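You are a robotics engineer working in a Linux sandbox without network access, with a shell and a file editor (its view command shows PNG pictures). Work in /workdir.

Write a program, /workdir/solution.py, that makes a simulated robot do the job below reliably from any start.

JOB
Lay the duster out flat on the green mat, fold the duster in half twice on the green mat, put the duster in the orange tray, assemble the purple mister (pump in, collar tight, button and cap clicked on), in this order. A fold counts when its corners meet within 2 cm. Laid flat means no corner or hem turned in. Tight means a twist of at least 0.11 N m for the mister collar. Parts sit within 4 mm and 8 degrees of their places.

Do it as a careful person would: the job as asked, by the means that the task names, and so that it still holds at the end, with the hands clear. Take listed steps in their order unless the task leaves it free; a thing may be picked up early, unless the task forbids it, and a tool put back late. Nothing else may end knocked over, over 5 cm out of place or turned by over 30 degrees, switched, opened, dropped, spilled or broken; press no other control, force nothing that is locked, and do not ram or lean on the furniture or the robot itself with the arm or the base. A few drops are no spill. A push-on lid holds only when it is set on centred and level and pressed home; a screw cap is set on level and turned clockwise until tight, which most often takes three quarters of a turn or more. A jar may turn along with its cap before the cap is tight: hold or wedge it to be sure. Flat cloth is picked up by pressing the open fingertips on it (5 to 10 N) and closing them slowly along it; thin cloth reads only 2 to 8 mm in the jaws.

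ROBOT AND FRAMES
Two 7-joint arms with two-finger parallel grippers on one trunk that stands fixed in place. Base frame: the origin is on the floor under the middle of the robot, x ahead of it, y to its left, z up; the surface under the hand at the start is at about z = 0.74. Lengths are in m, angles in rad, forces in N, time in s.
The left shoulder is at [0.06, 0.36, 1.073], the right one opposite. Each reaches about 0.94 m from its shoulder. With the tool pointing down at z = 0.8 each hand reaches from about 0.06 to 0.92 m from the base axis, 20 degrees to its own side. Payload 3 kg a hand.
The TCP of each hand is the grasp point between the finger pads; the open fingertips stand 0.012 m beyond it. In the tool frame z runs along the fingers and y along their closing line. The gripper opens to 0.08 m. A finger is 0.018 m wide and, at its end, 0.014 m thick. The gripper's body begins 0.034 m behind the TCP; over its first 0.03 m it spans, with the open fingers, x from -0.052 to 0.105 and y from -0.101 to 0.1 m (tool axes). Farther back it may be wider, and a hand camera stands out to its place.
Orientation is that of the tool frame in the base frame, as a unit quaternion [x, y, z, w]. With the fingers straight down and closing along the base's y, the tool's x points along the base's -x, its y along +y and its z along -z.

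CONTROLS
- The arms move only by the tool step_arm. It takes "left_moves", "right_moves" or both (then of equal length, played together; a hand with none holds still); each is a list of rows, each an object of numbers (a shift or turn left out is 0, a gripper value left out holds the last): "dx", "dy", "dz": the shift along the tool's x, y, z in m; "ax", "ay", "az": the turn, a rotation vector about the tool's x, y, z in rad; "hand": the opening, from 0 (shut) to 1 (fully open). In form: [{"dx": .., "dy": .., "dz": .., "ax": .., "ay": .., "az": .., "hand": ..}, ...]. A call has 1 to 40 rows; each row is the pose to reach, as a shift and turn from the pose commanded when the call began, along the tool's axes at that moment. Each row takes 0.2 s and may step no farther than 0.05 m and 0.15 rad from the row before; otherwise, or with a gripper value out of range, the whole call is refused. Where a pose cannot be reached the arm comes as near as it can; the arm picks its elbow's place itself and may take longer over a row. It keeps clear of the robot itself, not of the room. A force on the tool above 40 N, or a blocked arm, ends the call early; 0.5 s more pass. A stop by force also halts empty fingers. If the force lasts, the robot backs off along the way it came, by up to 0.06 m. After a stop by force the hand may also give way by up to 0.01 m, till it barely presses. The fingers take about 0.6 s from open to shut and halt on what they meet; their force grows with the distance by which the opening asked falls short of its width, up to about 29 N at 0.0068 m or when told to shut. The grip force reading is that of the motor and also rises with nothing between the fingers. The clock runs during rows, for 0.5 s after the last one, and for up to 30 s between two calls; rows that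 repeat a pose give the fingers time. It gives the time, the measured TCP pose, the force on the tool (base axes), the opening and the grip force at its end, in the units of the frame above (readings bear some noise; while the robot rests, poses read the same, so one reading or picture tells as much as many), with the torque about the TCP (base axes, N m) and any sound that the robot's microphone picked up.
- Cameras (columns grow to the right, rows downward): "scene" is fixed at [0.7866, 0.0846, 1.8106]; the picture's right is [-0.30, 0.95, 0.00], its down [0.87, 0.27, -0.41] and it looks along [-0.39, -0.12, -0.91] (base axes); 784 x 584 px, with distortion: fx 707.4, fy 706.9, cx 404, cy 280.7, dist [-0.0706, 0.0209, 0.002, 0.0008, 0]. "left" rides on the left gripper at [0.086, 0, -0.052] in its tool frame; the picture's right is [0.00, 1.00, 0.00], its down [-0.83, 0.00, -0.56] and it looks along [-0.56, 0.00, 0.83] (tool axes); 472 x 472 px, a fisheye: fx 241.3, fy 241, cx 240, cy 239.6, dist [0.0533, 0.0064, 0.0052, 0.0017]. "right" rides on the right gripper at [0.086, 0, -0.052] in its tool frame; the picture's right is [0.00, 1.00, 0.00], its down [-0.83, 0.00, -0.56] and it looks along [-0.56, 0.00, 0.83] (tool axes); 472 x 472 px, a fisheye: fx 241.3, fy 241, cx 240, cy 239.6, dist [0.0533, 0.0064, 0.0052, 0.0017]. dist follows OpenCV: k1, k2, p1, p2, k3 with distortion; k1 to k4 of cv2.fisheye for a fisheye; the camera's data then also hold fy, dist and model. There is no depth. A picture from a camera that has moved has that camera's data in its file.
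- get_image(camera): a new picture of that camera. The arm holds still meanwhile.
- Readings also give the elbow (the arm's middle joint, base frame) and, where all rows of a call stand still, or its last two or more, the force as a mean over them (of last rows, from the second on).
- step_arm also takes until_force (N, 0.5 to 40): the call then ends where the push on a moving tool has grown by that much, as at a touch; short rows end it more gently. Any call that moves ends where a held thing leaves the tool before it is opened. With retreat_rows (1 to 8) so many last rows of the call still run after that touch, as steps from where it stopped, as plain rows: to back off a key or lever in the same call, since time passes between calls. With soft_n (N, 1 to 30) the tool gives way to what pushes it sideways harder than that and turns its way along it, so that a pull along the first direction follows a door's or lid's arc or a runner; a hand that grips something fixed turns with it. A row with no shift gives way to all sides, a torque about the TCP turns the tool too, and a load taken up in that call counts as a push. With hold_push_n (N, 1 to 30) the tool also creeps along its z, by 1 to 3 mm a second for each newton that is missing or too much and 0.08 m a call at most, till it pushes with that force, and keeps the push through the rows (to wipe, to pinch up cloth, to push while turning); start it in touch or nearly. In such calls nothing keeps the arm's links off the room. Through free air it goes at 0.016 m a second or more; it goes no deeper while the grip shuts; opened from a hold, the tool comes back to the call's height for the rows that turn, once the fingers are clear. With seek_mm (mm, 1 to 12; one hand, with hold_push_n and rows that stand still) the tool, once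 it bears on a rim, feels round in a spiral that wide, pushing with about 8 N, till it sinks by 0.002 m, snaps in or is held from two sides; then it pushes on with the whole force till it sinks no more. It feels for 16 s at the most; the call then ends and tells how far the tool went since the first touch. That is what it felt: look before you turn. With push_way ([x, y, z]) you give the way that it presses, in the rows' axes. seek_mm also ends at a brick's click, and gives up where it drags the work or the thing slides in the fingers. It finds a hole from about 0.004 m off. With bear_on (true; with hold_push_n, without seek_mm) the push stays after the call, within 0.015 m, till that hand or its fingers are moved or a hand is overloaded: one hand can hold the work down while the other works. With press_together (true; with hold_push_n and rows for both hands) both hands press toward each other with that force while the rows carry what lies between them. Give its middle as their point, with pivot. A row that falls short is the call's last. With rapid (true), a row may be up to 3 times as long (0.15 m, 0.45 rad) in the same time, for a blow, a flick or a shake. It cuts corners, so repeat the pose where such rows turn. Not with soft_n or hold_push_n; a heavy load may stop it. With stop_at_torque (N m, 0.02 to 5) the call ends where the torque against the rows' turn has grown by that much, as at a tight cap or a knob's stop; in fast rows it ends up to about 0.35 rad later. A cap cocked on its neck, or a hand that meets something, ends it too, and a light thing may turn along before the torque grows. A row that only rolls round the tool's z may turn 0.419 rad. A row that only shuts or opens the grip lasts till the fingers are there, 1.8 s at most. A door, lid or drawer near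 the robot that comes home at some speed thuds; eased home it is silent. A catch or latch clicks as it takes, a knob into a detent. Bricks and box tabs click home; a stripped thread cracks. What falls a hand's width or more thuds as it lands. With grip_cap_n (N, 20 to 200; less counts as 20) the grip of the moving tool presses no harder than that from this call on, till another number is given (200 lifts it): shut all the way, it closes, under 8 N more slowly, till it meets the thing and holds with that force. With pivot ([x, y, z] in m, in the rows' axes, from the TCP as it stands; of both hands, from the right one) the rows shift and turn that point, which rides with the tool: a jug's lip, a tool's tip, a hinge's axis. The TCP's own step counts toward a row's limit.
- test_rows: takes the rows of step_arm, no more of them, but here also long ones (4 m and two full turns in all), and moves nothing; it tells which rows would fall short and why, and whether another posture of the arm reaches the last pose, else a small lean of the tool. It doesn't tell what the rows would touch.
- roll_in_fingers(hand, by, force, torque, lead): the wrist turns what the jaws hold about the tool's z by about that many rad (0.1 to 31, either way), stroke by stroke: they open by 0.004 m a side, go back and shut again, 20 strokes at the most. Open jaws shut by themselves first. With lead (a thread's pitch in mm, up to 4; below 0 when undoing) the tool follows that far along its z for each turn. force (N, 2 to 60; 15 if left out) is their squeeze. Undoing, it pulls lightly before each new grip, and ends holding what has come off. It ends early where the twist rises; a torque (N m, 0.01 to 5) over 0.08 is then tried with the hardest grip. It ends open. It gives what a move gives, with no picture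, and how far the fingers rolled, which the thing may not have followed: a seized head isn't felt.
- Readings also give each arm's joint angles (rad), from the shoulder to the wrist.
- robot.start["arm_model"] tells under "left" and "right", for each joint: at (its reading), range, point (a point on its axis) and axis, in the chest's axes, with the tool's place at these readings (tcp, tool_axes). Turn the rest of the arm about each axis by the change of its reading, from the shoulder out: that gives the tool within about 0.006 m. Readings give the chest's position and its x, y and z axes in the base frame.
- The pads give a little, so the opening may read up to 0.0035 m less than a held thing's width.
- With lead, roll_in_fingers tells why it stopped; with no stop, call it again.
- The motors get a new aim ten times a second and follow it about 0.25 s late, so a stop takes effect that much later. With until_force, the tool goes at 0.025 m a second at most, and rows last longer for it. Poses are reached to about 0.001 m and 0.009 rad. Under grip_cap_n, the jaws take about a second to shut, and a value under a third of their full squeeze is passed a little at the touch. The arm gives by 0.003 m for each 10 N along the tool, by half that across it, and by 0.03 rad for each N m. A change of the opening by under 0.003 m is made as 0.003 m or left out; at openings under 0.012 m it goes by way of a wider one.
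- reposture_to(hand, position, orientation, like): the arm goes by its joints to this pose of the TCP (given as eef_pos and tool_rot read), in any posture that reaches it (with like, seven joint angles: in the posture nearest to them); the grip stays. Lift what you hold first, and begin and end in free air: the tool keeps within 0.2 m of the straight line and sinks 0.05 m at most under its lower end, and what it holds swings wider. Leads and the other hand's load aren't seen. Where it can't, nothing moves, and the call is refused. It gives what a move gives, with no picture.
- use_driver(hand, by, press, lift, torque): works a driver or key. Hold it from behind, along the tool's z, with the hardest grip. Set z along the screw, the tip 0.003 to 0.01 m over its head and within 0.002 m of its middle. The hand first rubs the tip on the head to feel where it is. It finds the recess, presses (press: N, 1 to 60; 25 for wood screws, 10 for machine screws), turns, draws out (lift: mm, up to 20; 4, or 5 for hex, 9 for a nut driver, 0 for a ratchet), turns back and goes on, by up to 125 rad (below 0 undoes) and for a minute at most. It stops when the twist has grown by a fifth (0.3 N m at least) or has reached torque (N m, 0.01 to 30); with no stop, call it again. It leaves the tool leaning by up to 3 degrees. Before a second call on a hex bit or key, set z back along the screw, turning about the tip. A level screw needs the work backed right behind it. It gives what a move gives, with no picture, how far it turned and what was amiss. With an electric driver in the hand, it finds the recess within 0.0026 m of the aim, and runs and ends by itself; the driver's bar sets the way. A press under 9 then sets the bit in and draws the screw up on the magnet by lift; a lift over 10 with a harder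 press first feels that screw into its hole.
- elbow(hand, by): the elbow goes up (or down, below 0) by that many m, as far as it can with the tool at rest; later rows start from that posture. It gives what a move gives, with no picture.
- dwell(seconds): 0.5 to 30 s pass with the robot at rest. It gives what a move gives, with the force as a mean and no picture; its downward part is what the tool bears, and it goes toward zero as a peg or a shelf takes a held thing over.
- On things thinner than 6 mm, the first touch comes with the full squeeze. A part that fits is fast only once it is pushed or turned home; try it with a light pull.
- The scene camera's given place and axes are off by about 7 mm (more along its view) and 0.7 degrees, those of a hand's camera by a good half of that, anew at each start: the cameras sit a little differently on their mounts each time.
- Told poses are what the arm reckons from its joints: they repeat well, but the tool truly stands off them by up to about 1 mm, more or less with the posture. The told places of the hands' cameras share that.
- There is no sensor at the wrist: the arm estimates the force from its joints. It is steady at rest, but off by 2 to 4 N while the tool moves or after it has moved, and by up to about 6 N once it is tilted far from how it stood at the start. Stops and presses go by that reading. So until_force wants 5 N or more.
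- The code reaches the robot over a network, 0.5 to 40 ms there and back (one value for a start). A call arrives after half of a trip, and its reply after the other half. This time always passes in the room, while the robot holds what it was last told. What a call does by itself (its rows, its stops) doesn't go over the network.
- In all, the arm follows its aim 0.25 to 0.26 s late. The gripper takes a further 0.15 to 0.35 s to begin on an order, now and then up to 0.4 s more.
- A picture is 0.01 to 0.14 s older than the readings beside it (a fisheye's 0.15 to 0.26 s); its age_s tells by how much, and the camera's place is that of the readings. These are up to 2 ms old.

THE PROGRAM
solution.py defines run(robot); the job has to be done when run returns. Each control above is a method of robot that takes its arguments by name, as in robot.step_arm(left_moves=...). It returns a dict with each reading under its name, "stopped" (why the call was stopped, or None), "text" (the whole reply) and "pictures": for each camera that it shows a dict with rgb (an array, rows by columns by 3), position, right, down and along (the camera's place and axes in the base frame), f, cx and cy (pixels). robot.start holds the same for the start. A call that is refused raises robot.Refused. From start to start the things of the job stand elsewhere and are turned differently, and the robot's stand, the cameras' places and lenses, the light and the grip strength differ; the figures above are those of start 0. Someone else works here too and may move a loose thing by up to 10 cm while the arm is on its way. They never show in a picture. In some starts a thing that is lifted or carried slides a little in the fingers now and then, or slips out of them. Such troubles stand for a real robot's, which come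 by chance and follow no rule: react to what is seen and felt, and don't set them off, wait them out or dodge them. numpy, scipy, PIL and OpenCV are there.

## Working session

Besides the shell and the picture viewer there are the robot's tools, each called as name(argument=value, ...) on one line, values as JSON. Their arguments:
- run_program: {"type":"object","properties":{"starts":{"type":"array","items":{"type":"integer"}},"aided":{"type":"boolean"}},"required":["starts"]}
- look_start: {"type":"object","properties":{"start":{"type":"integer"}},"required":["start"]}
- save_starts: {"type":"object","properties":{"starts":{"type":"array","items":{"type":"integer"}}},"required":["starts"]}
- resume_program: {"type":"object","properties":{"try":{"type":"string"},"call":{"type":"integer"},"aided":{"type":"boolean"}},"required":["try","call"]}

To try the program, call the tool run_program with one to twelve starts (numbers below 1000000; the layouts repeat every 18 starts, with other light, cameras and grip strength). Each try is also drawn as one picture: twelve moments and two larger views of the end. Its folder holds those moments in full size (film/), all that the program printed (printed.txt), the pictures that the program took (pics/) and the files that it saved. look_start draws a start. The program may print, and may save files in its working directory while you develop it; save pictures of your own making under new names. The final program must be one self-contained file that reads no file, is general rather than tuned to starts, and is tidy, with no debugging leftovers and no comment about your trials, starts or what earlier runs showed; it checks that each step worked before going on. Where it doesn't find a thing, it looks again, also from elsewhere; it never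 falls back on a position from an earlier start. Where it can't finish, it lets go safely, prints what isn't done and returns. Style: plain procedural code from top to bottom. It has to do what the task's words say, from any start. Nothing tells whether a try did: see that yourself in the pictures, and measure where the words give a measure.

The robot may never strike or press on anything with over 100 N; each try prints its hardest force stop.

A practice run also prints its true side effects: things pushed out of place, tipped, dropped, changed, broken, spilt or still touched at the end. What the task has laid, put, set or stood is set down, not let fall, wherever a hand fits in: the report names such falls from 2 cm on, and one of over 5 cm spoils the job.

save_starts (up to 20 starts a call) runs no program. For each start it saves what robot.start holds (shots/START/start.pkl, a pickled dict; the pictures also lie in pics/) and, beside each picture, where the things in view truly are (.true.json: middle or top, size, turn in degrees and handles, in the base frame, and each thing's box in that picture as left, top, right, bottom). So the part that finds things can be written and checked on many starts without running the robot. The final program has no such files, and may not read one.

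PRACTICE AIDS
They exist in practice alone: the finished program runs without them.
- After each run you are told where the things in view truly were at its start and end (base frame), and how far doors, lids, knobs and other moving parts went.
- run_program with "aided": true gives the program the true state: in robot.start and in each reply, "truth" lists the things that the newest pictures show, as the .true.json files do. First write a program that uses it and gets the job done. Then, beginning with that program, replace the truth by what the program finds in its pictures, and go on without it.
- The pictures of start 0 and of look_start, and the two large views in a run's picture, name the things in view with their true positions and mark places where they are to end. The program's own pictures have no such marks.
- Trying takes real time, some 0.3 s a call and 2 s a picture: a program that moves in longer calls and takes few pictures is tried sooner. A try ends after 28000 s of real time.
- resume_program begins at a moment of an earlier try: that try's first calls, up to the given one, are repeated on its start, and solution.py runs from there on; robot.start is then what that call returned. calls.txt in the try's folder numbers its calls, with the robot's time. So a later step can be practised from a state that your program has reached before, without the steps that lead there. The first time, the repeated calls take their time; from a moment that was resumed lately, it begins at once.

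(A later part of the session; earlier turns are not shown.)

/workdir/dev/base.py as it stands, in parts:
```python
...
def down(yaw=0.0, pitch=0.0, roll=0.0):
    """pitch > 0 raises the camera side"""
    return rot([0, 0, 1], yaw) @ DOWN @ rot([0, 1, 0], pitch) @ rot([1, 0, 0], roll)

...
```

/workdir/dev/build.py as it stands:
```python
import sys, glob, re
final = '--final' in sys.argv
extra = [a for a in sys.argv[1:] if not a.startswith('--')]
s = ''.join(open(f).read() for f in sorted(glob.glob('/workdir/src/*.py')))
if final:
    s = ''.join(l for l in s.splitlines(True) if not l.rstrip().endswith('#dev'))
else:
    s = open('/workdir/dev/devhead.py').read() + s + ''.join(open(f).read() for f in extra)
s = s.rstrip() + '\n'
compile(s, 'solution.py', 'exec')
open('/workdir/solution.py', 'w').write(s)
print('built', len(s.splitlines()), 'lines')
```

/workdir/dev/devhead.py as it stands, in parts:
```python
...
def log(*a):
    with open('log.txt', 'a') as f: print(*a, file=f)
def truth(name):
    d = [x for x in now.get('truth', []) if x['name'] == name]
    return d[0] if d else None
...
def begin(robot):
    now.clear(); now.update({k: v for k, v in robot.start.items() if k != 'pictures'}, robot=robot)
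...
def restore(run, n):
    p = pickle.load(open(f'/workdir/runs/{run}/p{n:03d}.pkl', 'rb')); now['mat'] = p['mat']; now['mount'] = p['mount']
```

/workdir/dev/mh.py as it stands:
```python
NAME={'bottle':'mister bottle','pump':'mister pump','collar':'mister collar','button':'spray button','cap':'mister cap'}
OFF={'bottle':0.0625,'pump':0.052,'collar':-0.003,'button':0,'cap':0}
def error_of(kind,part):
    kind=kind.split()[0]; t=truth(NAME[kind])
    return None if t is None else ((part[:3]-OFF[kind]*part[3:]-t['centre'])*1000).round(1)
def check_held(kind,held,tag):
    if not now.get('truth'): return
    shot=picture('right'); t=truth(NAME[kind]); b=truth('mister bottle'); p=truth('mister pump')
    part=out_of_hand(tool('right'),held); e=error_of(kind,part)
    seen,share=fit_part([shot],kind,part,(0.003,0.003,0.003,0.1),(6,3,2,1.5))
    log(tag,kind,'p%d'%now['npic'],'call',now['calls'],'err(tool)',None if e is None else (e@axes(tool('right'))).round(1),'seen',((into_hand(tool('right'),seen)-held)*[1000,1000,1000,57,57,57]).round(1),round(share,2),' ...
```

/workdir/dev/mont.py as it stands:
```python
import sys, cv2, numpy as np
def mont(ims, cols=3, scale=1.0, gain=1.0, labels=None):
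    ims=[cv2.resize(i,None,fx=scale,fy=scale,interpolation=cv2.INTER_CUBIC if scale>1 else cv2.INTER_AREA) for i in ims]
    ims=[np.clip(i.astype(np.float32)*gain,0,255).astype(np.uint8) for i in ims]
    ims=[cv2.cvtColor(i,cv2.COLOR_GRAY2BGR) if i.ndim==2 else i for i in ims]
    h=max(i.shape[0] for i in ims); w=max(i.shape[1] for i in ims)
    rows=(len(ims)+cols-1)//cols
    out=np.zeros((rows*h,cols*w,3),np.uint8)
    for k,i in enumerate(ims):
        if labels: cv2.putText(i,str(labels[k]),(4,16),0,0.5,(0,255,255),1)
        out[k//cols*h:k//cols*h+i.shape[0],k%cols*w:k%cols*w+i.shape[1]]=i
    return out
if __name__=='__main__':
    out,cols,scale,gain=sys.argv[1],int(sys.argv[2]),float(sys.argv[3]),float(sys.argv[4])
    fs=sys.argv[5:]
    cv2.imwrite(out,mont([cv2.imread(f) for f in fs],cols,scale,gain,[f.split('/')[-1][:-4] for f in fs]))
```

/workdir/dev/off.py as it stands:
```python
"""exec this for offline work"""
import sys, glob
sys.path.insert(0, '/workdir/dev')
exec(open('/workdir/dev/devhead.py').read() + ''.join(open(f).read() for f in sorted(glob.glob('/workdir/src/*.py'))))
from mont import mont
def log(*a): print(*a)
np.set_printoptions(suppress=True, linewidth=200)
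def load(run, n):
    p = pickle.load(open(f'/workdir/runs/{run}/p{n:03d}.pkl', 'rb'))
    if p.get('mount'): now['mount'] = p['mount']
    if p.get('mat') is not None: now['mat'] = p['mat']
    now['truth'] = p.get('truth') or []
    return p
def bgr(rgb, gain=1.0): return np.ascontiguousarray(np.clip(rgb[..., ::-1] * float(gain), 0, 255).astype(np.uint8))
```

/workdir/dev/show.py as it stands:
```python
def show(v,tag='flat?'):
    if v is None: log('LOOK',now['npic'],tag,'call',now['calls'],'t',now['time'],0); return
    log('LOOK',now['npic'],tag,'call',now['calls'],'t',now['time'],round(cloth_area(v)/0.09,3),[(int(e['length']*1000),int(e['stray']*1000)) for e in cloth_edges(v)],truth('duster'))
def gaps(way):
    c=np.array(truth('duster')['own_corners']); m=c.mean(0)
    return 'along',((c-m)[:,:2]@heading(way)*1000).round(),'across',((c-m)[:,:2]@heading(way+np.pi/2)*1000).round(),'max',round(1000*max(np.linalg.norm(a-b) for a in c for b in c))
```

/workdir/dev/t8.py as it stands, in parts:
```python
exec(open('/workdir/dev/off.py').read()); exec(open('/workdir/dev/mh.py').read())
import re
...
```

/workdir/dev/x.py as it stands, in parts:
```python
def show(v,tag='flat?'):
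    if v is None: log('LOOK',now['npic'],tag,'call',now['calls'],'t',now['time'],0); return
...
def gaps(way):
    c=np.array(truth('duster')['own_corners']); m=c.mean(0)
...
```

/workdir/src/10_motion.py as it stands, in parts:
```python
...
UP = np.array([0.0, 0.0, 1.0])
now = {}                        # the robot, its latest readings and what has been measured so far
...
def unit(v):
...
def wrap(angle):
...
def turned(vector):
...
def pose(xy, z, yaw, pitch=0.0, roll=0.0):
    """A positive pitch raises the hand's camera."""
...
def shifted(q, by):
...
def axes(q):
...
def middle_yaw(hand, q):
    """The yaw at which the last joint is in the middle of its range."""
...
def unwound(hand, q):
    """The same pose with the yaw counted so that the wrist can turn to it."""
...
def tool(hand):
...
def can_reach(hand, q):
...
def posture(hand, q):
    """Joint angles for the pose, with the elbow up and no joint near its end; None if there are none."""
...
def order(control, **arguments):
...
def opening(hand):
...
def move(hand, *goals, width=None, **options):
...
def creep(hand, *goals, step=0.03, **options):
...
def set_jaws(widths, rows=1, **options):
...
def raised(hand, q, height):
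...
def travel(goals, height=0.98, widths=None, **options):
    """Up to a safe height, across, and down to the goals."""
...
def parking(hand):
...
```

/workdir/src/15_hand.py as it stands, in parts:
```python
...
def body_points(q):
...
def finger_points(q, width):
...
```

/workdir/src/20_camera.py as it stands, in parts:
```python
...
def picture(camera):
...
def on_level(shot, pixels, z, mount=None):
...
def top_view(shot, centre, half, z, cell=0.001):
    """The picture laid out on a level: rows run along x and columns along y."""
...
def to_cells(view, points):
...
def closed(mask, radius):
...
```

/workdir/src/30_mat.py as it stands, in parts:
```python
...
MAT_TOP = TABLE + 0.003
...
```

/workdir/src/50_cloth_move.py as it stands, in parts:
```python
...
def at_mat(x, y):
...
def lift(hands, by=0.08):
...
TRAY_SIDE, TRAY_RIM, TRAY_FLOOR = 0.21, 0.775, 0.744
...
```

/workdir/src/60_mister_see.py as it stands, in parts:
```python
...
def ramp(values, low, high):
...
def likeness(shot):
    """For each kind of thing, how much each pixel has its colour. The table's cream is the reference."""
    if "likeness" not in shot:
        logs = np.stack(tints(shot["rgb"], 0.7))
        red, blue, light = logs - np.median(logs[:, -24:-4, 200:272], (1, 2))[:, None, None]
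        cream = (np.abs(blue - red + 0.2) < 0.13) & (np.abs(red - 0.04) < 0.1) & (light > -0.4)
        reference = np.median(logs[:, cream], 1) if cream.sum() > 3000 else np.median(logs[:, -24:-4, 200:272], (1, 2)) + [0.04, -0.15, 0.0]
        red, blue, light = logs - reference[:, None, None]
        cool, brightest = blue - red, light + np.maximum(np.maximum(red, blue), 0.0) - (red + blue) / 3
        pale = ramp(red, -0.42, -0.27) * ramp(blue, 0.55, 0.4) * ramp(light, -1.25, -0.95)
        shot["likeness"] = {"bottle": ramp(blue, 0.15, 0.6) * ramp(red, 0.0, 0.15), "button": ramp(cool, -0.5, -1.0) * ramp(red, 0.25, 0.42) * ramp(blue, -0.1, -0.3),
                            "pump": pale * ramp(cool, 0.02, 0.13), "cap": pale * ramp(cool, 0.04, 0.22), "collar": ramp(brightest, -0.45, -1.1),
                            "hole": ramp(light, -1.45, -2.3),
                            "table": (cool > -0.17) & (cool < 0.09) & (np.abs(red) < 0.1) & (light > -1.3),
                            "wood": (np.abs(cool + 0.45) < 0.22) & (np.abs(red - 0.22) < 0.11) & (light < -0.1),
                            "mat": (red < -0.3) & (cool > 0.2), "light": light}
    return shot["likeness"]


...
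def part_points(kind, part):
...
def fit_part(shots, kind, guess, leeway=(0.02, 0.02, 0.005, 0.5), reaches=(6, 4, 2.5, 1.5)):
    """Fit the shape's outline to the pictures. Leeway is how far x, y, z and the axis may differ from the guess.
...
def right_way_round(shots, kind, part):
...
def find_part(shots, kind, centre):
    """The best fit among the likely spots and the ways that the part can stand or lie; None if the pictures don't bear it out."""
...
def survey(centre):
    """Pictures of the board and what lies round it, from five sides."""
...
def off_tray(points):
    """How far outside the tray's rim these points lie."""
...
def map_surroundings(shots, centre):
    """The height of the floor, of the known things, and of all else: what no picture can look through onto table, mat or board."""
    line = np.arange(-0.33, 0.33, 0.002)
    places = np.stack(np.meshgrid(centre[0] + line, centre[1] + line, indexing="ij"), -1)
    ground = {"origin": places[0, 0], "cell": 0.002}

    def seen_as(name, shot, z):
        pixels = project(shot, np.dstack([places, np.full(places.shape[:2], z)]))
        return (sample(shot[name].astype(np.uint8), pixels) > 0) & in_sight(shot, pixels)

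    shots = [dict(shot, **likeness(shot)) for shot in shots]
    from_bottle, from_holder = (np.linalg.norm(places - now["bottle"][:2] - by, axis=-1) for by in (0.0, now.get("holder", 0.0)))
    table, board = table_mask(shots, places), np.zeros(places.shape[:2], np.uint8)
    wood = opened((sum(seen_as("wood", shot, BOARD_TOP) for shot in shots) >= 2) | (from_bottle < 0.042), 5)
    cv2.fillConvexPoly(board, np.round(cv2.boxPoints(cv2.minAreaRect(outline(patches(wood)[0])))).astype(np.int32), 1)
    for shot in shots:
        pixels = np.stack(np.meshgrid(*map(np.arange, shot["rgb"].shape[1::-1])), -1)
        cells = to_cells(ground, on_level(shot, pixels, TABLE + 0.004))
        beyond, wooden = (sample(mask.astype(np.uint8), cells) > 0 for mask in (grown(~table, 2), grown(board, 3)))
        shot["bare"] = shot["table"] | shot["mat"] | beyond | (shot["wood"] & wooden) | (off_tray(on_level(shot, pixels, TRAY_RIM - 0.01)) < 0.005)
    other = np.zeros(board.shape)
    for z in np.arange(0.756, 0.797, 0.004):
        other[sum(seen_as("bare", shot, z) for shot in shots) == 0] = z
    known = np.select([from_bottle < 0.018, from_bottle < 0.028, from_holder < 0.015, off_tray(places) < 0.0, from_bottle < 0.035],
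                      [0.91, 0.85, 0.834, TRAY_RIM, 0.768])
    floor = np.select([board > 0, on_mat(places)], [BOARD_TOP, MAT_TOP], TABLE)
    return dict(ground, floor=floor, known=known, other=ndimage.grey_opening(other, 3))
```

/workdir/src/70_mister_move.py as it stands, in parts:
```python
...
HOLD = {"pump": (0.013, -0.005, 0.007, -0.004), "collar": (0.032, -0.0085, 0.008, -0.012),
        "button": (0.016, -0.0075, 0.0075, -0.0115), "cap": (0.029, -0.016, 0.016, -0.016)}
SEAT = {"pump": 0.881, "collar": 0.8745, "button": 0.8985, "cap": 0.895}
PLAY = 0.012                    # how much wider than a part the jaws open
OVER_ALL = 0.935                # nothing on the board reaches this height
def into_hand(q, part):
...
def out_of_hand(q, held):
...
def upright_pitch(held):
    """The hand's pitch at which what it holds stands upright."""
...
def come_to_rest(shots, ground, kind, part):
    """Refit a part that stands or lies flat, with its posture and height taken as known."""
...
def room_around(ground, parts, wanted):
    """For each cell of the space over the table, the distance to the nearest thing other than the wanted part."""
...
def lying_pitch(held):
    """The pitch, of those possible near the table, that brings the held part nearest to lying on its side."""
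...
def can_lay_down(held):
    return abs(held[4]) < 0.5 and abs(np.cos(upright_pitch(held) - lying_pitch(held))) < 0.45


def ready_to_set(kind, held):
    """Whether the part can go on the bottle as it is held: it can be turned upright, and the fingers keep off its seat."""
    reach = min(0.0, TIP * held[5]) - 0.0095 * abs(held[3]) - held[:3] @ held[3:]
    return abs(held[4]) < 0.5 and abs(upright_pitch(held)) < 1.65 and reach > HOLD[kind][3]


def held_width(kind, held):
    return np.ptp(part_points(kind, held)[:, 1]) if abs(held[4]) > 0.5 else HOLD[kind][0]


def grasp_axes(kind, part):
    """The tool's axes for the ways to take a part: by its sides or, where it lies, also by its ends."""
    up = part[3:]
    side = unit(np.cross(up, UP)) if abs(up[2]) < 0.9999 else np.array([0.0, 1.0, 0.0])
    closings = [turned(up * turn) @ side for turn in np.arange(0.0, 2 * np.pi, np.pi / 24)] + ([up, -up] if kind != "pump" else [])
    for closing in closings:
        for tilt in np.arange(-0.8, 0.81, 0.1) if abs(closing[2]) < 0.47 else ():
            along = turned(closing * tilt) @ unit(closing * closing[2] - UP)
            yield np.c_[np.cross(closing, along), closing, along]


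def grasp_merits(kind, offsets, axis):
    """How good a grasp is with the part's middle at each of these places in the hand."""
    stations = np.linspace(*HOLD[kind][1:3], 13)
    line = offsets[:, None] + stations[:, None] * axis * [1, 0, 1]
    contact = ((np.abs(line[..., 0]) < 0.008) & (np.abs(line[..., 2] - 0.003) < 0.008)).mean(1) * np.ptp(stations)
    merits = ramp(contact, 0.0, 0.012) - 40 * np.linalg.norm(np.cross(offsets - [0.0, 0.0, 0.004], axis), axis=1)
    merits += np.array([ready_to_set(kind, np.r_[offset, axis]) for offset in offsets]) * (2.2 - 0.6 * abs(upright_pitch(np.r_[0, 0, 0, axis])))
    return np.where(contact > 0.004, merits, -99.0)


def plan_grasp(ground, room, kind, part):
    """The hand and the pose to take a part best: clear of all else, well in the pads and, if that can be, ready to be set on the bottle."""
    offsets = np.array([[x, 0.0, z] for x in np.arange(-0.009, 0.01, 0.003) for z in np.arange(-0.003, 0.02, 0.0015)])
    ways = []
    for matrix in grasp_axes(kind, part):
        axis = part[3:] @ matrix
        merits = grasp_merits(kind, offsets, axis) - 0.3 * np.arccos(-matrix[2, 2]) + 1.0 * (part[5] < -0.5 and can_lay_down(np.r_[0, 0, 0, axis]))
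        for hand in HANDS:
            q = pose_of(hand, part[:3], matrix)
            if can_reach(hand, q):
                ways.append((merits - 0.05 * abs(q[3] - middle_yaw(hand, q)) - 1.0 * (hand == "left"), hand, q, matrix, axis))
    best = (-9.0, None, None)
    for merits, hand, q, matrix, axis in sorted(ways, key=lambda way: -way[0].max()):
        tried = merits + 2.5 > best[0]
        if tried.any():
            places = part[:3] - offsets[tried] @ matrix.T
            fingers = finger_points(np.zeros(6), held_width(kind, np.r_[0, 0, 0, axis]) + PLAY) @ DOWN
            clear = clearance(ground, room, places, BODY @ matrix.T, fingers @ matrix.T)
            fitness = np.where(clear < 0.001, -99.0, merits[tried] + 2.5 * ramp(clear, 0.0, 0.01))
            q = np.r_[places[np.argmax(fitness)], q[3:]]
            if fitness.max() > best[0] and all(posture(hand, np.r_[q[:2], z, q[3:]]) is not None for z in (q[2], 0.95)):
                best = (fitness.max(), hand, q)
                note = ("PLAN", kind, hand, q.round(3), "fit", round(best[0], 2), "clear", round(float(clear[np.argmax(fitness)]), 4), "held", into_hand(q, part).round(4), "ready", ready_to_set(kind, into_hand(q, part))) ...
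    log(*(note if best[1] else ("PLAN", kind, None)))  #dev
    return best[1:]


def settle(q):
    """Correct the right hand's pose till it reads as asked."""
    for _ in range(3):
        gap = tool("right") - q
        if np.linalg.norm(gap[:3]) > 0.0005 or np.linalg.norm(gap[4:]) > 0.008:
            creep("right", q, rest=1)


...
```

```bash
cd /workdir; python3 - <<'E'
s=open('src/70_mister_move.py').read()
a=s.index('def settle')
new='''def settle(hand, q):
    """Correct the hand's pose till it reads as asked."""
    for _ in range(3):
        gap = tool(hand) - q
        if np.linalg.norm(gap[:3]) > 0.0005 or np.linalg.norm(gap[4:]) > 0.008:
            creep(hand, q, rest=1)


def make_way_for(hand):
    if hand == "left":
        travel({"right": pose([0.25, -0.72], 1.15, 0.0)}, 1.1)
    else:
        travel({"left": parking("left")})


def safe_height(kind, q, held):
    """The TCP's height at which the hand and what it holds are over everything."""
    points = np.concatenate([body_points(q), finger_points(q, 0.04), part_points(kind, out_of_hand(q, held))])
    return q[2] + OVER_ALL - points[:, 2].min()


def grips(hand, kind, held):
    return -0.004 < opening(hand) - held_width(kind, held) < 0.003


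def release(hand, kind, held):
    set_jaws({hand: held_width(kind, held) + PLAY})
    creep(hand, shifted(tool(hand), [0, 0, 0.06]))


def pick_up(shots, ground, parts, kind):
    """Take the part, with a last look from close by. Returns the hand and where the part is in it, or None for both."""
    part = parts[kind]
    name = "pump head" if kind == "pump" and part[2] > 0.8 else kind
    room = room_around(ground, parts, kind)
    for _ in range(3):
        hand, q = plan_grasp(ground, room, kind, part)
        if hand is None:
            return None, None
        held = into_hand(q, part)
        make_way_for(hand)
        if travel({hand: shifted(q, [0, 0, 0.045])}, safe_height(kind, q, np.r_[0, 0, 0, 0, 0, 1]) + 0.04, {hand: held_width(kind, held) + PLAY}, step=0.045, rest=1):
            return None, None
        shots = shots + [picture(hand)]
        seen, share = fit_part(shots[-1:], name, part, (0.003, 0.003, 0.0004, 0.03), (7, 4, 2, 1.5))
        log("CLOSE", kind, "p%d" % now["npic"], ((seen - part)[:3] * 1000).round(1), round(share, 2), error_of(kind, seen))  #dev
        if share < 0.35:
            return None, None
        part = right_way_round(shots, kind, np.r_[seen[:2], part[2:]])
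        if part[3:] @ seen[3:] > 0:
            break
    q[:3] = part[:3] - axes(q) @ held[:3]
    if not creep(hand, shifted(q, [0, 0, 0.004]), until_force=8):
        settle(hand, q)
        held = into_hand(tool(hand), part) * [1, 0, 1, 1, abs(held[4]) > 0.5, 1]
        held[3:] = unit(held[3:])
        set_jaws({hand: 0.0}, grip_cap_n=20)
        if grips(hand, kind, held):
            check_held(hand, kind, held, "GRIPPED")  #dev
            return hand, held
    release(hand, kind, held)
    return None, None


def carry(hand, kind, held, goal):
    """Over everything to the goal. Tells whether the part is still in the hand there."""
    here = tool(hand)
    turning = np.linalg.norm((goal - here)[4:]) > 0.3
    height = max(safe_height(kind, here, held), safe_height(kind, goal, held)) + (0.07 if turning else 0.01)
    stop = creep(hand, raised(hand, here, height), step=0.04) or travel({hand: goal}, height, step=0.04, turn=0.14, rest=1)
    return not stop and grips(hand, kind, held)


def holding_pose(hand, held, place, pitch, yaws):
    """The pose that holds the part's middle at this place, with the yaw that the arm takes most easily."""
    poses = []
    for yaw in yaws:
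        q = pose([0.0, 0.0], 0.0, yaw, pitch)
        q = unwound(hand, shifted(q, place - axes(q) @ held[:3]))
        joints = [posture(hand, shifted(q, [0, 0, up])) for up in (0.0, 0.12)] if can_reach(hand, q) else [None]
        if all(one is not None for one in joints):
            low, high = np.array(now["arm_model"][hand]["range"]).T
            poses.append((min(np.minimum(joints[0] - low, high - joints[0]).min(), 0.6) - 0.05 * abs(q[3] - tool(hand)[3]), q))
    return max(poses, key=lambda one: one[0])[1] if poses else None


def put_on_mat(hand, kind, held):
    """Set the part down in the open, on its side if it was upside down."""
    pitch = float(np.arcsin(axes(tool(hand))[2, 0]))
    if out_of_hand(tool(hand), held)[5] < -0.5 and can_lay_down(held):
        pitch = lying_pitch(held)
    place = np.r_[at_mat(np.clip(0.55 - now["mat"][0], -0.1, 0.1), -0.08), 0.8]
    q = holding_pose(hand, held, place, pitch, (0.0, np.pi))
    if q is not None:
        carry(hand, kind, held, q)
    q = tool(hand)
    creep(hand, shifted(q, [0, 0, MAT_TOP - 0.001 - part_points(kind, out_of_hand(q, held))[:, 2].min()]), until_force=5)
    release(hand, kind, held)


def push(hand, force, seek=None, rows=6):
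    """Press straight down where the hand is. Tells whether something clicked."""
    options = {"seek_mm": seek} if seek else {}
    order("step_arm", **{hand + "_moves": [{}] * rows}, hold_push_n=force, push_way=(-UP @ axes(tool(hand))).tolist(), **options)
    return "click" in now["text"]


def set_on(hand, kind, held):
    """Bring the part over the bottle, aim by a last look, and lower it to its seat. Tells whether it got there."""
    above = 0.135 if kind == "pump" else 0.05
    q = holding_pose(hand, held, np.r_[now["bottle"][:2], SEAT[kind]], upright_pitch(held), np.arange(0.0, 2 * np.pi, np.pi / 8))
    if q is None or not carry(hand, kind, held, shifted(q, [0, 0, above])):
        return False
    check_held(hand, kind, held, "HOVER")  #dev
    shot = picture(hand)
    bottle, share = fit_part([shot], "bottle", now["bottle"], (0.002, 0.002, 0.0003, 0.003), (8, 4, 2, 1.5))
    log("AIM", "p%d" % now["npic"], q.round(3), ((bottle - now["bottle"])[:3] * 1000).round(1), round(share, 2), error_of("bottle", bottle))  #dev
    q = shifted(q, (bottle - now["bottle"])[:2])
    rim = {"pump": 0.125, "collar": 0.038, "button": 0.014, "cap": 0.036}[kind]
    creep(hand, shifted(q, [0, 0, rim]))
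    settle(hand, shifted(q, [0, 0, rim]))
    check_held(hand, kind, held, "RIM")  #dev
    creep(hand, shifted(q, [0, 0, -0.004]), until_force=5)
    log("DOWN", kind, ((tool(hand) - q)[:3] * 1000).round(1))  #dev
    check_held(hand, kind, held, "DOWN")  #dev
    if tool(hand)[2] > q[2] + 0.002:
        push(hand, 10, 4)
        log("SOUGHT", kind, ((tool(hand) - q)[:3] * 1000).round(1), now["text"][-200:].replace("\\n", " "))  #dev
        check_held(hand, kind, held, "SET")  #dev
    return tool(hand)[2] < q[2] + 0.004


def tighten():
    """Screw the collar down. The hand presses the bottle into its socket, which then holds it against more than the twist that is asked for."""
    q = unwound("right", pose(now["bottle"][:2], 0.883, 0.0))
    q[3] = middle_yaw("right", q) + 2.3
    twists = []
    for stroke in range(6):
        q[2] = max(0.8775, 0.883 - 0.0022 * stroke)
        if travel({"right": q}, 0.95 if not stroke else 0.8, {"right": 0.05}, rest=1) if not stroke else move("right", q, rest=1):
            return False
        settle("right", q)
        set_jaws({"right": 0.0}, grip_cap_n=200)
        readings = []
        for _ in range(6):
            order("step_arm", right_moves=[{"az": 0.26 * (i + 1)} for i in range(3)], hold_push_n=8 if stroke < 2 else 24, bear_on=True)
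            readings.append(now["right_torque"][2])
        twists.append(np.mean(readings))
        log("STROKE", stroke, np.round(readings, 2), round(twists[-1], 3), tool("right")[:3].round(4))  #dev
        set_jaws({"right": 0.05})
        if stroke >= 3 and twists[-1] - np.mean(twists[:2]) > 0.13:
            break
    lift(["right"], 0.07)
    return twists[-1] - np.mean(twists[:2]) > 0.13
'''
s=s[:a]+new
open('src/70_mister_move.py','w').write(s)
t=open('dev/mh.py').read()
t=t.replace("def check_held(kind","def check_held(hand,kind").replace("'right'","hand")
open('dev/mh.py','w').write(t)
E
cat > dev/m6.py <<'E'
def tr(tag):
    picture('right')
    log(tag,[(k,truth(NAME[k])['centre'],truth(NAME[k])['tilt'],truth(NAME[k])['foot_top_z']) for k in NAME if truth(NAME[k])])
def run(robot):
    begin(robot); restore('037_start13',9)
    set_jaws({'right':0.05}); lift(['right'],0.08)
    now['tray']=look_for_tray_dev()
    c=at_mat(-0.125,-0.331); shots=survey(c)
    now['bottle']=find_part(shots,'bottle',c); now['holder']=np.array([0.019,-0.147])
    g=map_surroundings(shots,c); parts={k:come_to_rest(shots,g,k,find_part(shots,k,c)) for k in ('button','cap')}
    for kind in ('button',):
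        hand,held=pick_up(shots,g,parts,kind); log('HELD',hand,held)
        if not ready_to_set(kind,held): log('NOT READY'); return
        ok=set_on(hand,kind,held); log('OK',ok)
        for f in (8,12,16,20,25):
            log('PUSH',f,push(hand,f),tool(hand).round(4),now['text'][-150:].replace('\n',' ')); tr('after')
E
sed -n '/^def look_for_tray/,/^def carry_to_tray/p' src/50_cloth_move.py; grep -n "TRAY" src/50_cloth_move.py | head
```

```text
def look_for_tray():
    """The tray's middle and turn, or None."""
    spots = [at_mat(0.12, -0.3), at_mat(0.0, -0.5), at_mat(0.15, -0.55), at_mat(0.1, 0.0)]
    for _ in range(6):
        spot = spots.pop(0) if spots else None
        if spot is None:
            break
        view = top_view(look_from("right", view_pose("right", spot, 1.15, 0.0, 0.28, 0.07)), spot, 0.4, TRAY_RIM, 0.002)
        red, blue, _ = tints(view["rgb"])
        for patch in patches(opened((red > 0.28) & (blue < -0.55) & view["seen"], 4), 1500)[:1]:
            box = to_world(view, cv2.boxPoints(cv2.minAreaRect(outline(patch))))
            log("TRAYBOX", now["npic"], box.mean(0), np.linalg.norm(box - np.roll(box, 1, 0), axis=1), truth("duster tray"))  #dev
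            if np.abs(np.linalg.norm(box - np.roll(box, 1, 0), axis=1) - TRAY_SIDE).max() < 0.014:
                return box.mean(0), wrap(4 * bearing(box[1] - box[0])) / 4
            spots.insert(0, box.mean(0))
    return None


def carry_to_tray(view):
392:TRAY_SIDE, TRAY_RIM, TRAY_FLOOR = 0.21, 0.775, 0.744
402:        view = top_view(look_from("right", view_pose("right", spot, 1.15, 0.0, 0.28, 0.07)), spot, 0.4, TRAY_RIM, 0.002)
406:            log("TRAYBOX", now["npic"], box.mean(0), np.linalg.norm(box - np.roll(box, 1, 0), axis=1), truth("duster tray"))  #dev
407:            if np.abs(np.linalg.norm(box - np.roll(box, 1, 0), axis=1) - TRAY_SIDE).max() < 0.014:
```

```bash
cd /workdir; sed -i 's/look_for_tray_dev/look_for_tray/' dev/m6.py; cat dev/show.py dev/mh.py dev/m6.py > dev/x.py; python3 dev/build.py dev/x.py
```

```text
built 1578 lines
```

resume_program(try="040_start13", call=223, aided=true)

```text
start 13: the program crashed; ended at 257 s after 22 calls; force stops 0; side effects: none; picture: runs/042_start13/film.png
truly, at the start (base frame, m): duster middle [0.596, 0.2, 0.763], its own corners [[0.551, 0.163, 0.744], [0.524, 0.226, 0.766], [0.673, 0.2, 0.744], [0.639, 0.179, 0.745]], 19% lying open; green mat top [0.575, 0.218, 0.743], turned 90.0 degrees; duster tray top [0.701, -0.115, 0.744], turned -99.0 degrees; mister pump middle [0.509, -0.185, 0.817], turned -90.0 degrees; mister collar middle [0.384, -0.057, 0.752], turned -127.0 degrees; spray button middle [0.562, -0.187, 0.748], turned 91.0 degrees; mister cap middle [0.363, -0.181, 0.754], turned 67.0 degrees; spice spoon middle [0.736, -0.28, 0.779], turned -90.0 degrees; cumin pot middle [0.665, -0.275, 0.767], turned 90.0 degrees; coriander pot middle [0.585,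 -0.275, 0.767], turned 90.0 degrees; spice spoon middle [0.736, -0.35, 0.779], turned -90.0 degrees; chilli pot middle [0.585, -0.357, 0.767], turned 90.0 degrees; orange tray middle [0.701, -0.115, 0.757], turned -99.0 degrees; spoon rest middle [0.735, -0.315, 0.753], turned -90.0 degrees; salt pot middle [0.505, -0.275, 0.767], turned 90.0 degrees; pepper pot middle [0.505, -0.357, 0.767], turned 90.0 degrees
truly, at the end (base frame, m): duster middle [0.596, 0.2, 0.763], its own corners [[0.551, 0.163, 0.744], [0.524, 0.226, 0.766], [0.673, 0.2, 0.744], [0.639, 0.179, 0.745]], 19% lying open; green mat top [0.575, 0.218, 0.743], turned 90.0 degrees; duster tray top [0.701, -0.115, 0.744], turned -99.0 degrees; mister pump middle [0.492, -0.036, 0.83], turned 99.0 degrees; mister collar middle [0.493, -0.036, 0.872], turned -126.0 degrees; spray button middle [0.562, -0.187, 0.748], turned 91.0 degrees; mister cap middle [0.363, -0.181, 0.754], turned 67.0 degrees; mister bottle middle [0.493, -0.036, 0.81], turned 102.0 degrees; mister board middle [0.477, -0.098, 0.786], turned -91.0 degrees; salt pot middle [0.505, -0.275, 0.767], turned 90.0 degrees; turmeric pot middle [0.425, -0.275, 0.767], turned 90.0 degrees; coriander pot middle [0.585, -0.275, 0.767], turned 90.0 degrees; orange tray middle [0.701, -0.115, 0.757], turned -99.0 degrees; cumin pot middle [0.665, -0.275, 0.767], turned 90.0 degrees; pepper pot middle [0.505, -0.357, 0.767], turned 90.0 degrees; cardamom pot middle [0.425, -0.357, 0.767], turned 90.0 degrees
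truly, parts that move: brown carton back bottom flap turns from 90 (shut) to 0 (open) degrees: 0 at the start, 0 to 0 on the way, 0 at the end; brown carton right bottom flap turns from 90 (shut) to 0 (open) degrees: -0 at the start, -0 to -0 on the way, -0 at the end; brown carton back wall turns from 90 (shut) to 0 (open) degrees: 178 at the start, 178 to 178 on the way, 178 at the end; brown carton right wall turns from 90 (shut) to 0 (open) degrees: 2 at the start, 2 to 2 on the way, 2 at the end
Traceback (most recent call last):
  File "solution.py", line 1575, in run
    if not ready_to_set(kind,held): log('NOT READY'); return
           ~~~~~~~~~~~~^^^^^^^^^^^
  File "solution.py", line 1336, in ready_to_set
    reach = min(0.0, TIP * held[5]) - 0.0095 * abs(held[3]) - held[:3] @ held[3:]
                           ~~~~^^^
TypeError: 'NoneType' object is not subscriptable
```

```bash
cd /workdir; cut -c1-260 runs/042_start13/log.txt | tail -22; cat dev/crop.py
```

```text
#8 t=244.1 (1s)  n2  R [0.4033, -0.0786, 0.947] [-0.65, -0.06, -0.08] F[2.1, -1.2, -0.2] w0.0796 J[0.6, -0.1, 0.1, 2.6, -0.1, 0.7, 1.5] 
#9 image right -> p002
#10 t=246.4 (2s) reposture_to n0 {'hand': 'right', 'position': [0.4800194600681126, -0.12339047079212288, 0.9086148508733061], 'like': [0.4556136186455874, 0.23370875192571391, -0.0004489229620471379, 2.1730244855481464, 0.19290162427826468, 1.105321893129402,
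#11 t=247.3 (1s)  n2  R [0.4802, -0.1234, 0.9087] [0.0, 0.0, 0.4] F[-0.3, -0.5, 0.8] w0.0796 J[0.5, 0.2, -0.0, 2.2, 0.2, 1.1, 0.3] 
#12 image right -> p003
#13 t=248.1 (1s)  n1  R [0.4803, -0.1234, 0.9469] [-0.0, 0.0, 0.4] F[1.1, -0.6, -1.1] w0.0796 J[0.5, 0.2, -0.0, 2.2, 0.2, 1.2, 0.4] 
#14 t=249.7 (1s) reposture_to n0 {'hand': 'right', 'position': [0.4142922508549204, -0.15828201543256096, 0.9468454572371698], 'like': [0.5122850145595431, -0.2517263699770758, 0.001026288986406043, 2.74030013904169, 0.05368719311522453, 0.5573750362133044, -0
#15 t=250.7 (1s)  n2  R [0.4139, -0.1579, 0.9465] [0.8, 0.07, -0.06] F[0.6, -0.2, 0.6] w0.0796 J[0.5, -0.2, 0.0, 2.7, 0.1, 0.6, -0.3] 
#16 image right -> p004
#17 t=253.5 (3s) reposture_to n0 {'hand': 'right', 'position': [0.487644608954812, -0.17000996606894322, 0.9468454572371698], 'like': [0.39523606997729016, -0.03572092977529014, -0.00034298977421864203, 2.462383013960672, 0.14401220212492818, 0.743341606351077
#18 t=254.4 (1s)  n2  R [0.4871, -0.1697, 0.946] [2.2, 0.08, 0.06] F[0.6, -0.3, 0.5] w0.0796 J[0.5, -0.0, -0.1, 2.5, 0.1, 0.7, -1.9] 
#19 image right -> p005
#20 t=256.4 (2s) reposture_to n0 {'hand': 'right', 'position': [0.4814326298202426, -0.09770773751026016, 0.9468454572371698], 'like': [0.5418787748233542, 0.06764987591828718, 0.004957590165963436, 2.3141230184530355, 0.049824729292641534, 0.8529867939039673,
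#21 t=257.3 (1s)  n2  R [0.4818, -0.098, 0.9467] [3.3, -0.02, 0.09] F[-0.6, -1.9, 0.4] w0.0796 J[0.6, 0.1, -0.0, 2.3, 0.0, 0.8, -2.8] 
#22 image right -> p006
FOUND bottle [ 0.492  -0.0346  0.8746  0.0027  0.0209  0.9998] [0.66] [0.66]
FOUND button [ 0.5624 -0.1876  0.7481  0.9999  0.0103  0.0063] [0.81, 0.81, 0.72] [0.81, 0.79, 0.71, 0.71, 0.54, 0.43, 0.41, 0.38]
HOLLOW button [0.   0.   0.16 9.25]
FOUND cap [ 0.3611 -0.1819  0.7558  0.3805  0.9243 -0.0286] [0.62, 0.62, 0.4] [0.62, 0.62, 0.4, 0.39, 0.36, 0.28, 0.26, 0.26]
HOLLOW cap [0.05 6.02 0.11 0.67]
PLAN button None
HELD None None
exec(open('/workdir/dev/off.py').read())
# crop.py cols half_px zoom run:n:name ...   crops around a true thing (or x,y,z)
ims=[];lab=[]
cols,half,zoom=int(sys.argv[1]),int(sys.argv[2]),float(sys.argv[3])
for a in sys.argv[4:]:
    run,n,name=a.split(':'); p=load(run,int(n))
    if name[0] in '0123456789': c=np.array([float(x) for x in name.split(',')])
    elif name=='tcp': c=p['tool'][:3]
    else:
        t=[t for t in p['truth'] if name in t['name']][0]; c=np.array(t['centre'])
        if name in('bottle','pump'): c[2]=t['foot_top_z'][1]-0.02
    u=project(p,c); im=bgr(p['rgb'],min(2.0,210/np.percentile(p['rgb'],97)))
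    M=np.array([[zoom,0,zoom*(half-u[0])],[0,zoom,zoom*(half-u[1])]])
    ims.append(cv2.warpAffine(im,M,(int(2*half*zoom),)*2,flags=cv2.INTER_CUBIC)); lab.append(f'{run[9:]}:{n}')
cv2.imwrite('/workdir/v/a.png',mont(ims,cols,1.0,1,lab))
```

```bash
cd /workdir; python3 - <<'E'
s=open('src/70_mister_move.py').read()
s=s.replace('''    """The tool's axes for the ways to take a part: by its sides or, where it lies, also by its ends."""''','''    """The tool's axes for the ways to take a part: by its sides or, where it lies, also askew or by its ends."""''')
s=s.replace('''    closings = [turned(up * turn) @ side for turn in np.arange(0.0, 2 * np.pi, np.pi / 24)] + ([up, -up] if kind != "pump" else [])
''','''    closings = [turned(up * turn) @ side for turn in np.arange(0.0, 2 * np.pi, np.pi / 24)]
    closings += [turned(UP * np.pi / 12 * i) @ side for i in range(24) if i % 12 and kind != "pump" and abs(up[2]) < 0.5]
''')
s=s.replace('''    return abs(held[4]) < 0.5 and abs(upright_pitch(held)) < 1.65''','''    return abs(held[4]) < 0.05 and abs(upright_pitch(held)) < 1.65''')
s=s.replace('''    return abs(held[4]) < 0.5 and abs(np.cos''','''    return abs(held[4]) < 0.05 and abs(np.cos''')
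s=s.replace('''[:, 1]) if abs(held[4]) > 0.5 else HOLD[kind][0]''','''[:, 1]) if abs(held[4]) > 0.05 else HOLD[kind][0]''')
s=s.replace('''    return np.where(contact > 0.004, merits, -99.0)''','''    return np.where(contact > 0.004, merits - abs(np.sin(2 * np.arcsin(np.clip(axis[1], -1, 1)))), -99.0)''')
s=s.replace('''    return -0.004 < opening(hand) - held_width(kind, held) < 0.003''','''    return HOLD[kind][0] - 0.004 - 0.007 * abs(held[4]) < opening(hand) < held_width(kind, held) + 0.003''')
s=s.replace('''        held = into_hand(tool(hand), part) * [1, 0, 1, 1, abs(held[4]) > 0.5, 1]
        held[3:] = unit(held[3:])
''','''        held[[0, 2]] = into_hand(tool(hand), part)[[0, 2]]
''')
open('src/70_mister_move.py','w').write(s)
E
cat > dev/t10.py <<'E'
exec(open('/workdir/dev/off.py').read()); exec(open('/workdir/dev/mh.py').read())
st=pickle.load(open('/workdir/shots/0/start.pkl','rb')); now.update({k:v for k,v in st.items() if k!='pictures'})
shots=[load('042_start13',n) for n in (2,3,4,5,6)]; now['truth']=[t for p in shots for t in p['truth']]
t=truth('orange tray'); now['tray']=(np.array(t['centre'][:2]),wrap(4*np.radians(t['yaw']))/4)
c=at_mat(-0.125,-0.331); now['bottle']=find_part(shots,'bottle',c);now['holder']=np.array([0.019,-0.147])
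g=map_surroundings(shots,c); parts={k:come_to_rest(shots,g,k,find_part(shots,k,c)) for k in ('button','cap')}
for k in parts:
    t0=time.time(); plan_grasp(g,room_around(g,parts,k),k,parts[k]); print(time.time()-t0)
E
python3 dev/t10.py; python3 dev/t8.py 6 15 | grep  "PLAN"
```

```text
FOUND bottle [ 0.492  -0.0346  0.8746  0.0027  0.0209  0.9998] [0.66] [0.66]
FOUND button [ 0.5624 -0.1876  0.7481  0.9999  0.0103  0.0063] [0.81, 0.81, 0.72] [0.81, 0.79, 0.71, 0.71, 0.54, 0.43, 0.41, 0.38]
HOLLOW button [0.   0.   0.16 9.25]
FOUND cap [ 0.3611 -0.1819  0.7558  0.3805  0.9243 -0.0286] [0.62, 0.62, 0.4] [0.62, 0.62, 0.4, 0.39, 0.36, 0.28, 0.26, 0.26]
HOLLOW cap [0.05 6.02 0.11 0.67]
PLAN button None
9.915973663330078
PLAN cap right [ 0.363 -0.176  0.759  1.181 -0.555  0.228] fit 4.92 clear 0.0142 held [ 0.003   0.      0.006  -0.8253  0.     -0.5646] ready True
1.349052906036377
   PLAN pump right [ 0.409 -0.337  0.878  1.021  0.004  0.006] fit 5.44 clear 0.015 held [-0.      0.      0.009   0.0263 -0.     -0.9997] ready True
   PLAN collar left [ 0.352 -0.328  0.765 -4.058 -0.159 -0.122] fit 4.31 clear 0.01 held [-0.003  -0.      0.006   0.1987  0.     -0.9801] ready True
   PLAN button right [ 0.401 -0.274  0.769  1.047  0.    -0.   ] fit 4.38 clear 0.0064 held [ 0.     0.     0.012 -0.    -0.    -1.   ] ready True
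   PLAN cap left [ 0.328 -0.216  0.773 -0.056 -0.034 -0.599] fit 1.95 clear 0.011 held [-0.      0.      0.0105 -0.      1.     -0.    ] ready False
   PLAN pump right [ 0.508 -0.386  0.877  0.803  0.012  0.013] fit 5.43 clear 0.015 held [ 0.      0.      0.009   0.0425 -0.     -0.9991] ready True
   PLAN collar right [ 0.417 -0.218  0.766  0.     0.    -0.4  ] fit 5.08 clear 0.011 held [ 0.003   0.      0.009  -0.3894  0.     -0.9211] ready True
   PLAN button right [ 0.564 -0.351  0.755 -0.003 -0.     0.   ] fit 1.83 clear 0.005 held [-0.006  -0.      0.0075 -1.      0.      0.    ] ready False
   PLAN cap right [ 0.382 -0.424  0.763 -0.177 -0.129  0.023] fit 4.47 clear 0.0103 held [-0.006 -0.     0.009 -1.     0.     0.   ] ready True
```

```bash
cd /workdir; cat >> dev/t10.py <<'E'
room=room_around(g,parts,'button')
im=cv2.applyColorMap((ramp(np.maximum(np.maximum(g['other'],g['known']),g['floor']),0.735,0.83)*255).astype(np.uint8),cv2.COLORMAP_TURBO)
u=to_cells(g,parts['button']).astype(int); im=im[u[1]-70:u[1]+70,u[0]-70:u[0]+70]
im=cv2.resize(im,(560,560),interpolation=cv2.INTER_NEAREST)
v=top_view(shots[4],parts['button'][:2],0.14,0.75,0.0005); v2=top_view(shots[3],parts['button'][:2],0.14,0.75,0.0005)
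cv2.imwrite('/workdir/v/a.png',np.hstack([im,bgr(v['rgb']),bgr(v2['rgb'])]))
E
python3 dev/t10.py >/dev/null
```

```text
(no output)
```

View /workdir/v/a.png

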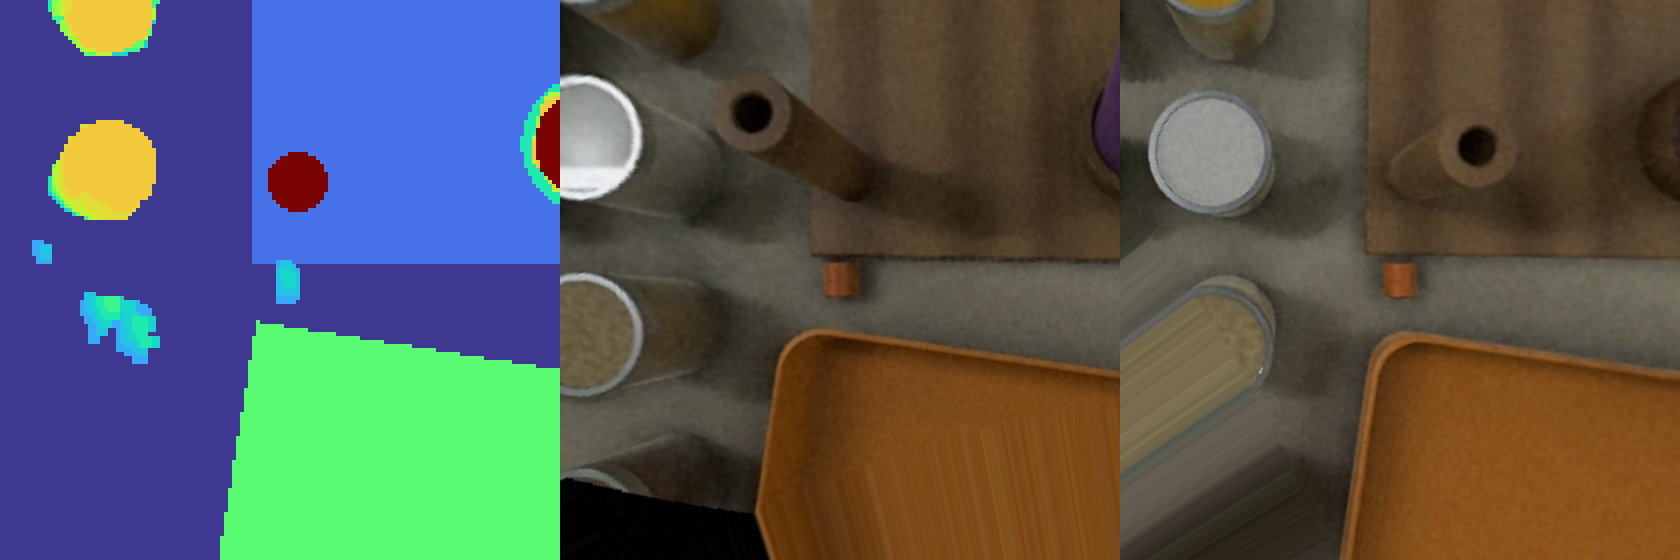

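```bash
cd /workdir; python3 - <<'E'
s=open('src/60_mister_see.py').read()
s=s.replace('''| (off_tray(on_level(shot, pixels, TRAY_RIM - 0.01)) < 0.005)''','''| (shot["tray"] & (off_tray(on_level(shot, pixels, TRAY_RIM - 0.01)) < 0.012))''')
s=s.replace('''"mat": (red < -0.3) & (cool > 0.2),''','''"mat": (red < -0.3) & (cool > 0.2), "tray": closed(red > 0.3, 9),''')
s=s.replace('''off_tray(places) < 0.0, from_bottle < 0.035],
                      [0.91, 0.85, 0.834, TRAY_RIM, 0.768])''','''off_tray(places) < -0.01, off_tray(places) < 0.0, from_bottle < 0.035],
                      [0.91, 0.85, 0.834, TRAY_RIM - 0.01, TRAY_RIM, 0.768])''')
s=s.replace('''    return dict(ground, floor=floor, known=known, other=ndimage.grey_opening(other, 3))''','''    return dict(ground, floor=floor, known=known, other=ndimage.grey_opening(other * (off_tray(places) > 0.004), 3))''')
open('src/60_mister_see.py','w').write(s)
s=open('src/70_mister_move.py').read()
s=s.replace("(np.abs(line[..., 0]) < 0.008) & (np.abs(line[..., 2] - 0.003) < 0.008)","(np.abs(line[..., 0]) < 0.0088) & (np.abs(line[..., 2] - 0.003) < 0.0088)")
s=s.replace("np.arange(-0.009, 0.01, 0.003) for z","np.arange(-0.01, 0.011, 0.002) for z")
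open('src/70_mister_move.py','w').write(s)
E
python3 dev/t10.py | tail -4; python3 dev/t8.py 6 11 15 | grep  "PLAN"; python3 dev/t10.py >/dev/null
```

```text
PLAN button right [ 0.566 -0.188  0.758  3.151 -0.003  0.3  ] fit 2.21 clear 0.001 held [-0.      0.      0.0105  0.9553 -0.     -0.2955] ready True
7.452899217605591
PLAN cap right [ 0.361 -0.182  0.759  1.181 -0.648  0.266] fit 4.93 clear 0.0118 held [-0.002  -0.      0.003  -0.7648 -0.     -0.6442] ready True
1.561110496520996
   PLAN pump right [ 0.409 -0.337  0.878  1.021  0.004  0.006] fit 5.44 clear 0.015 held [-0.      0.      0.009   0.0263 -0.     -0.9997] ready True
   PLAN collar left [ 0.349 -0.323  0.765 -1.047 -0.173 -0.1  ] fit 4.36 clear 0.0107 held [-0.002  -0.      0.0075 -0.1987  0.     -0.9801] ready True
   PLAN button right [ 0.401 -0.274  0.769  1.047  0.    -0.   ] fit 4.38 clear 0.0064 held [ 0.     0.     0.012 -0.    -0.    -1.   ] ready True
   PLAN cap left [ 0.328 -0.216  0.773 -0.056 -0.034 -0.599] fit 1.95 clear 0.011 held [-0.      0.      0.0105 -0.      1.     -0.    ] ready False
   PLAN pump right [ 0.559 -0.338  0.878  0.989  0.111 -0.013] fit 5.4 clear 0.015 held [-0.      0.      0.009  -0.0351 -0.     -0.9994] ready True
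   PLAN collar right [ 0.594 -0.247  0.764 -0.     0.     0.3  ] fit 5.09 clear 0.011 held [ 0.002  -0.      0.009   0.2955 -0.     -0.9553] ready True
   PLAN button right [ 0.418 -0.17   0.754  2.094  0.     0.   ] fit 5.66 clear 0.015 held [ 0.    -0.     0.006 -0.     0.    -1.   ] ready True
   PLAN cap right [ 0.508 -0.373  0.778  1.44   0.099 -0.013] fit 3.24 clear 0.011 held [0.002  0.     0.0195 0.0998 0.     0.995 ] ready False
   PLAN pump right [ 0.508 -0.386  0.877  0.803  0.012  0.013] fit 5.43 clear 0.015 held [ 0.      0.      0.009   0.0425 -0.     -0.9991] ready True
   PLAN collar right [ 0.416 -0.218  0.765  0.     0.    -0.4  ] fit 5.22 clear 0.011 held [ 0.002   0.      0.009  -0.3894  0.     -0.9211] ready True
   PLAN button right [ 0.568 -0.351  0.755 -0.003 -0.     0.   ] fit 2.32 clear 0.001 held [-0.002  -0.      0.0075 -1.      0.      0.    ] ready True
   PLAN cap right [ 0.382 -0.424  0.763 -0.177 -0.129  0.023] fit 4.47 clear 0.0103 held [-0.006 -0.     0.009 -1.     0.     0.   ] ready True
```

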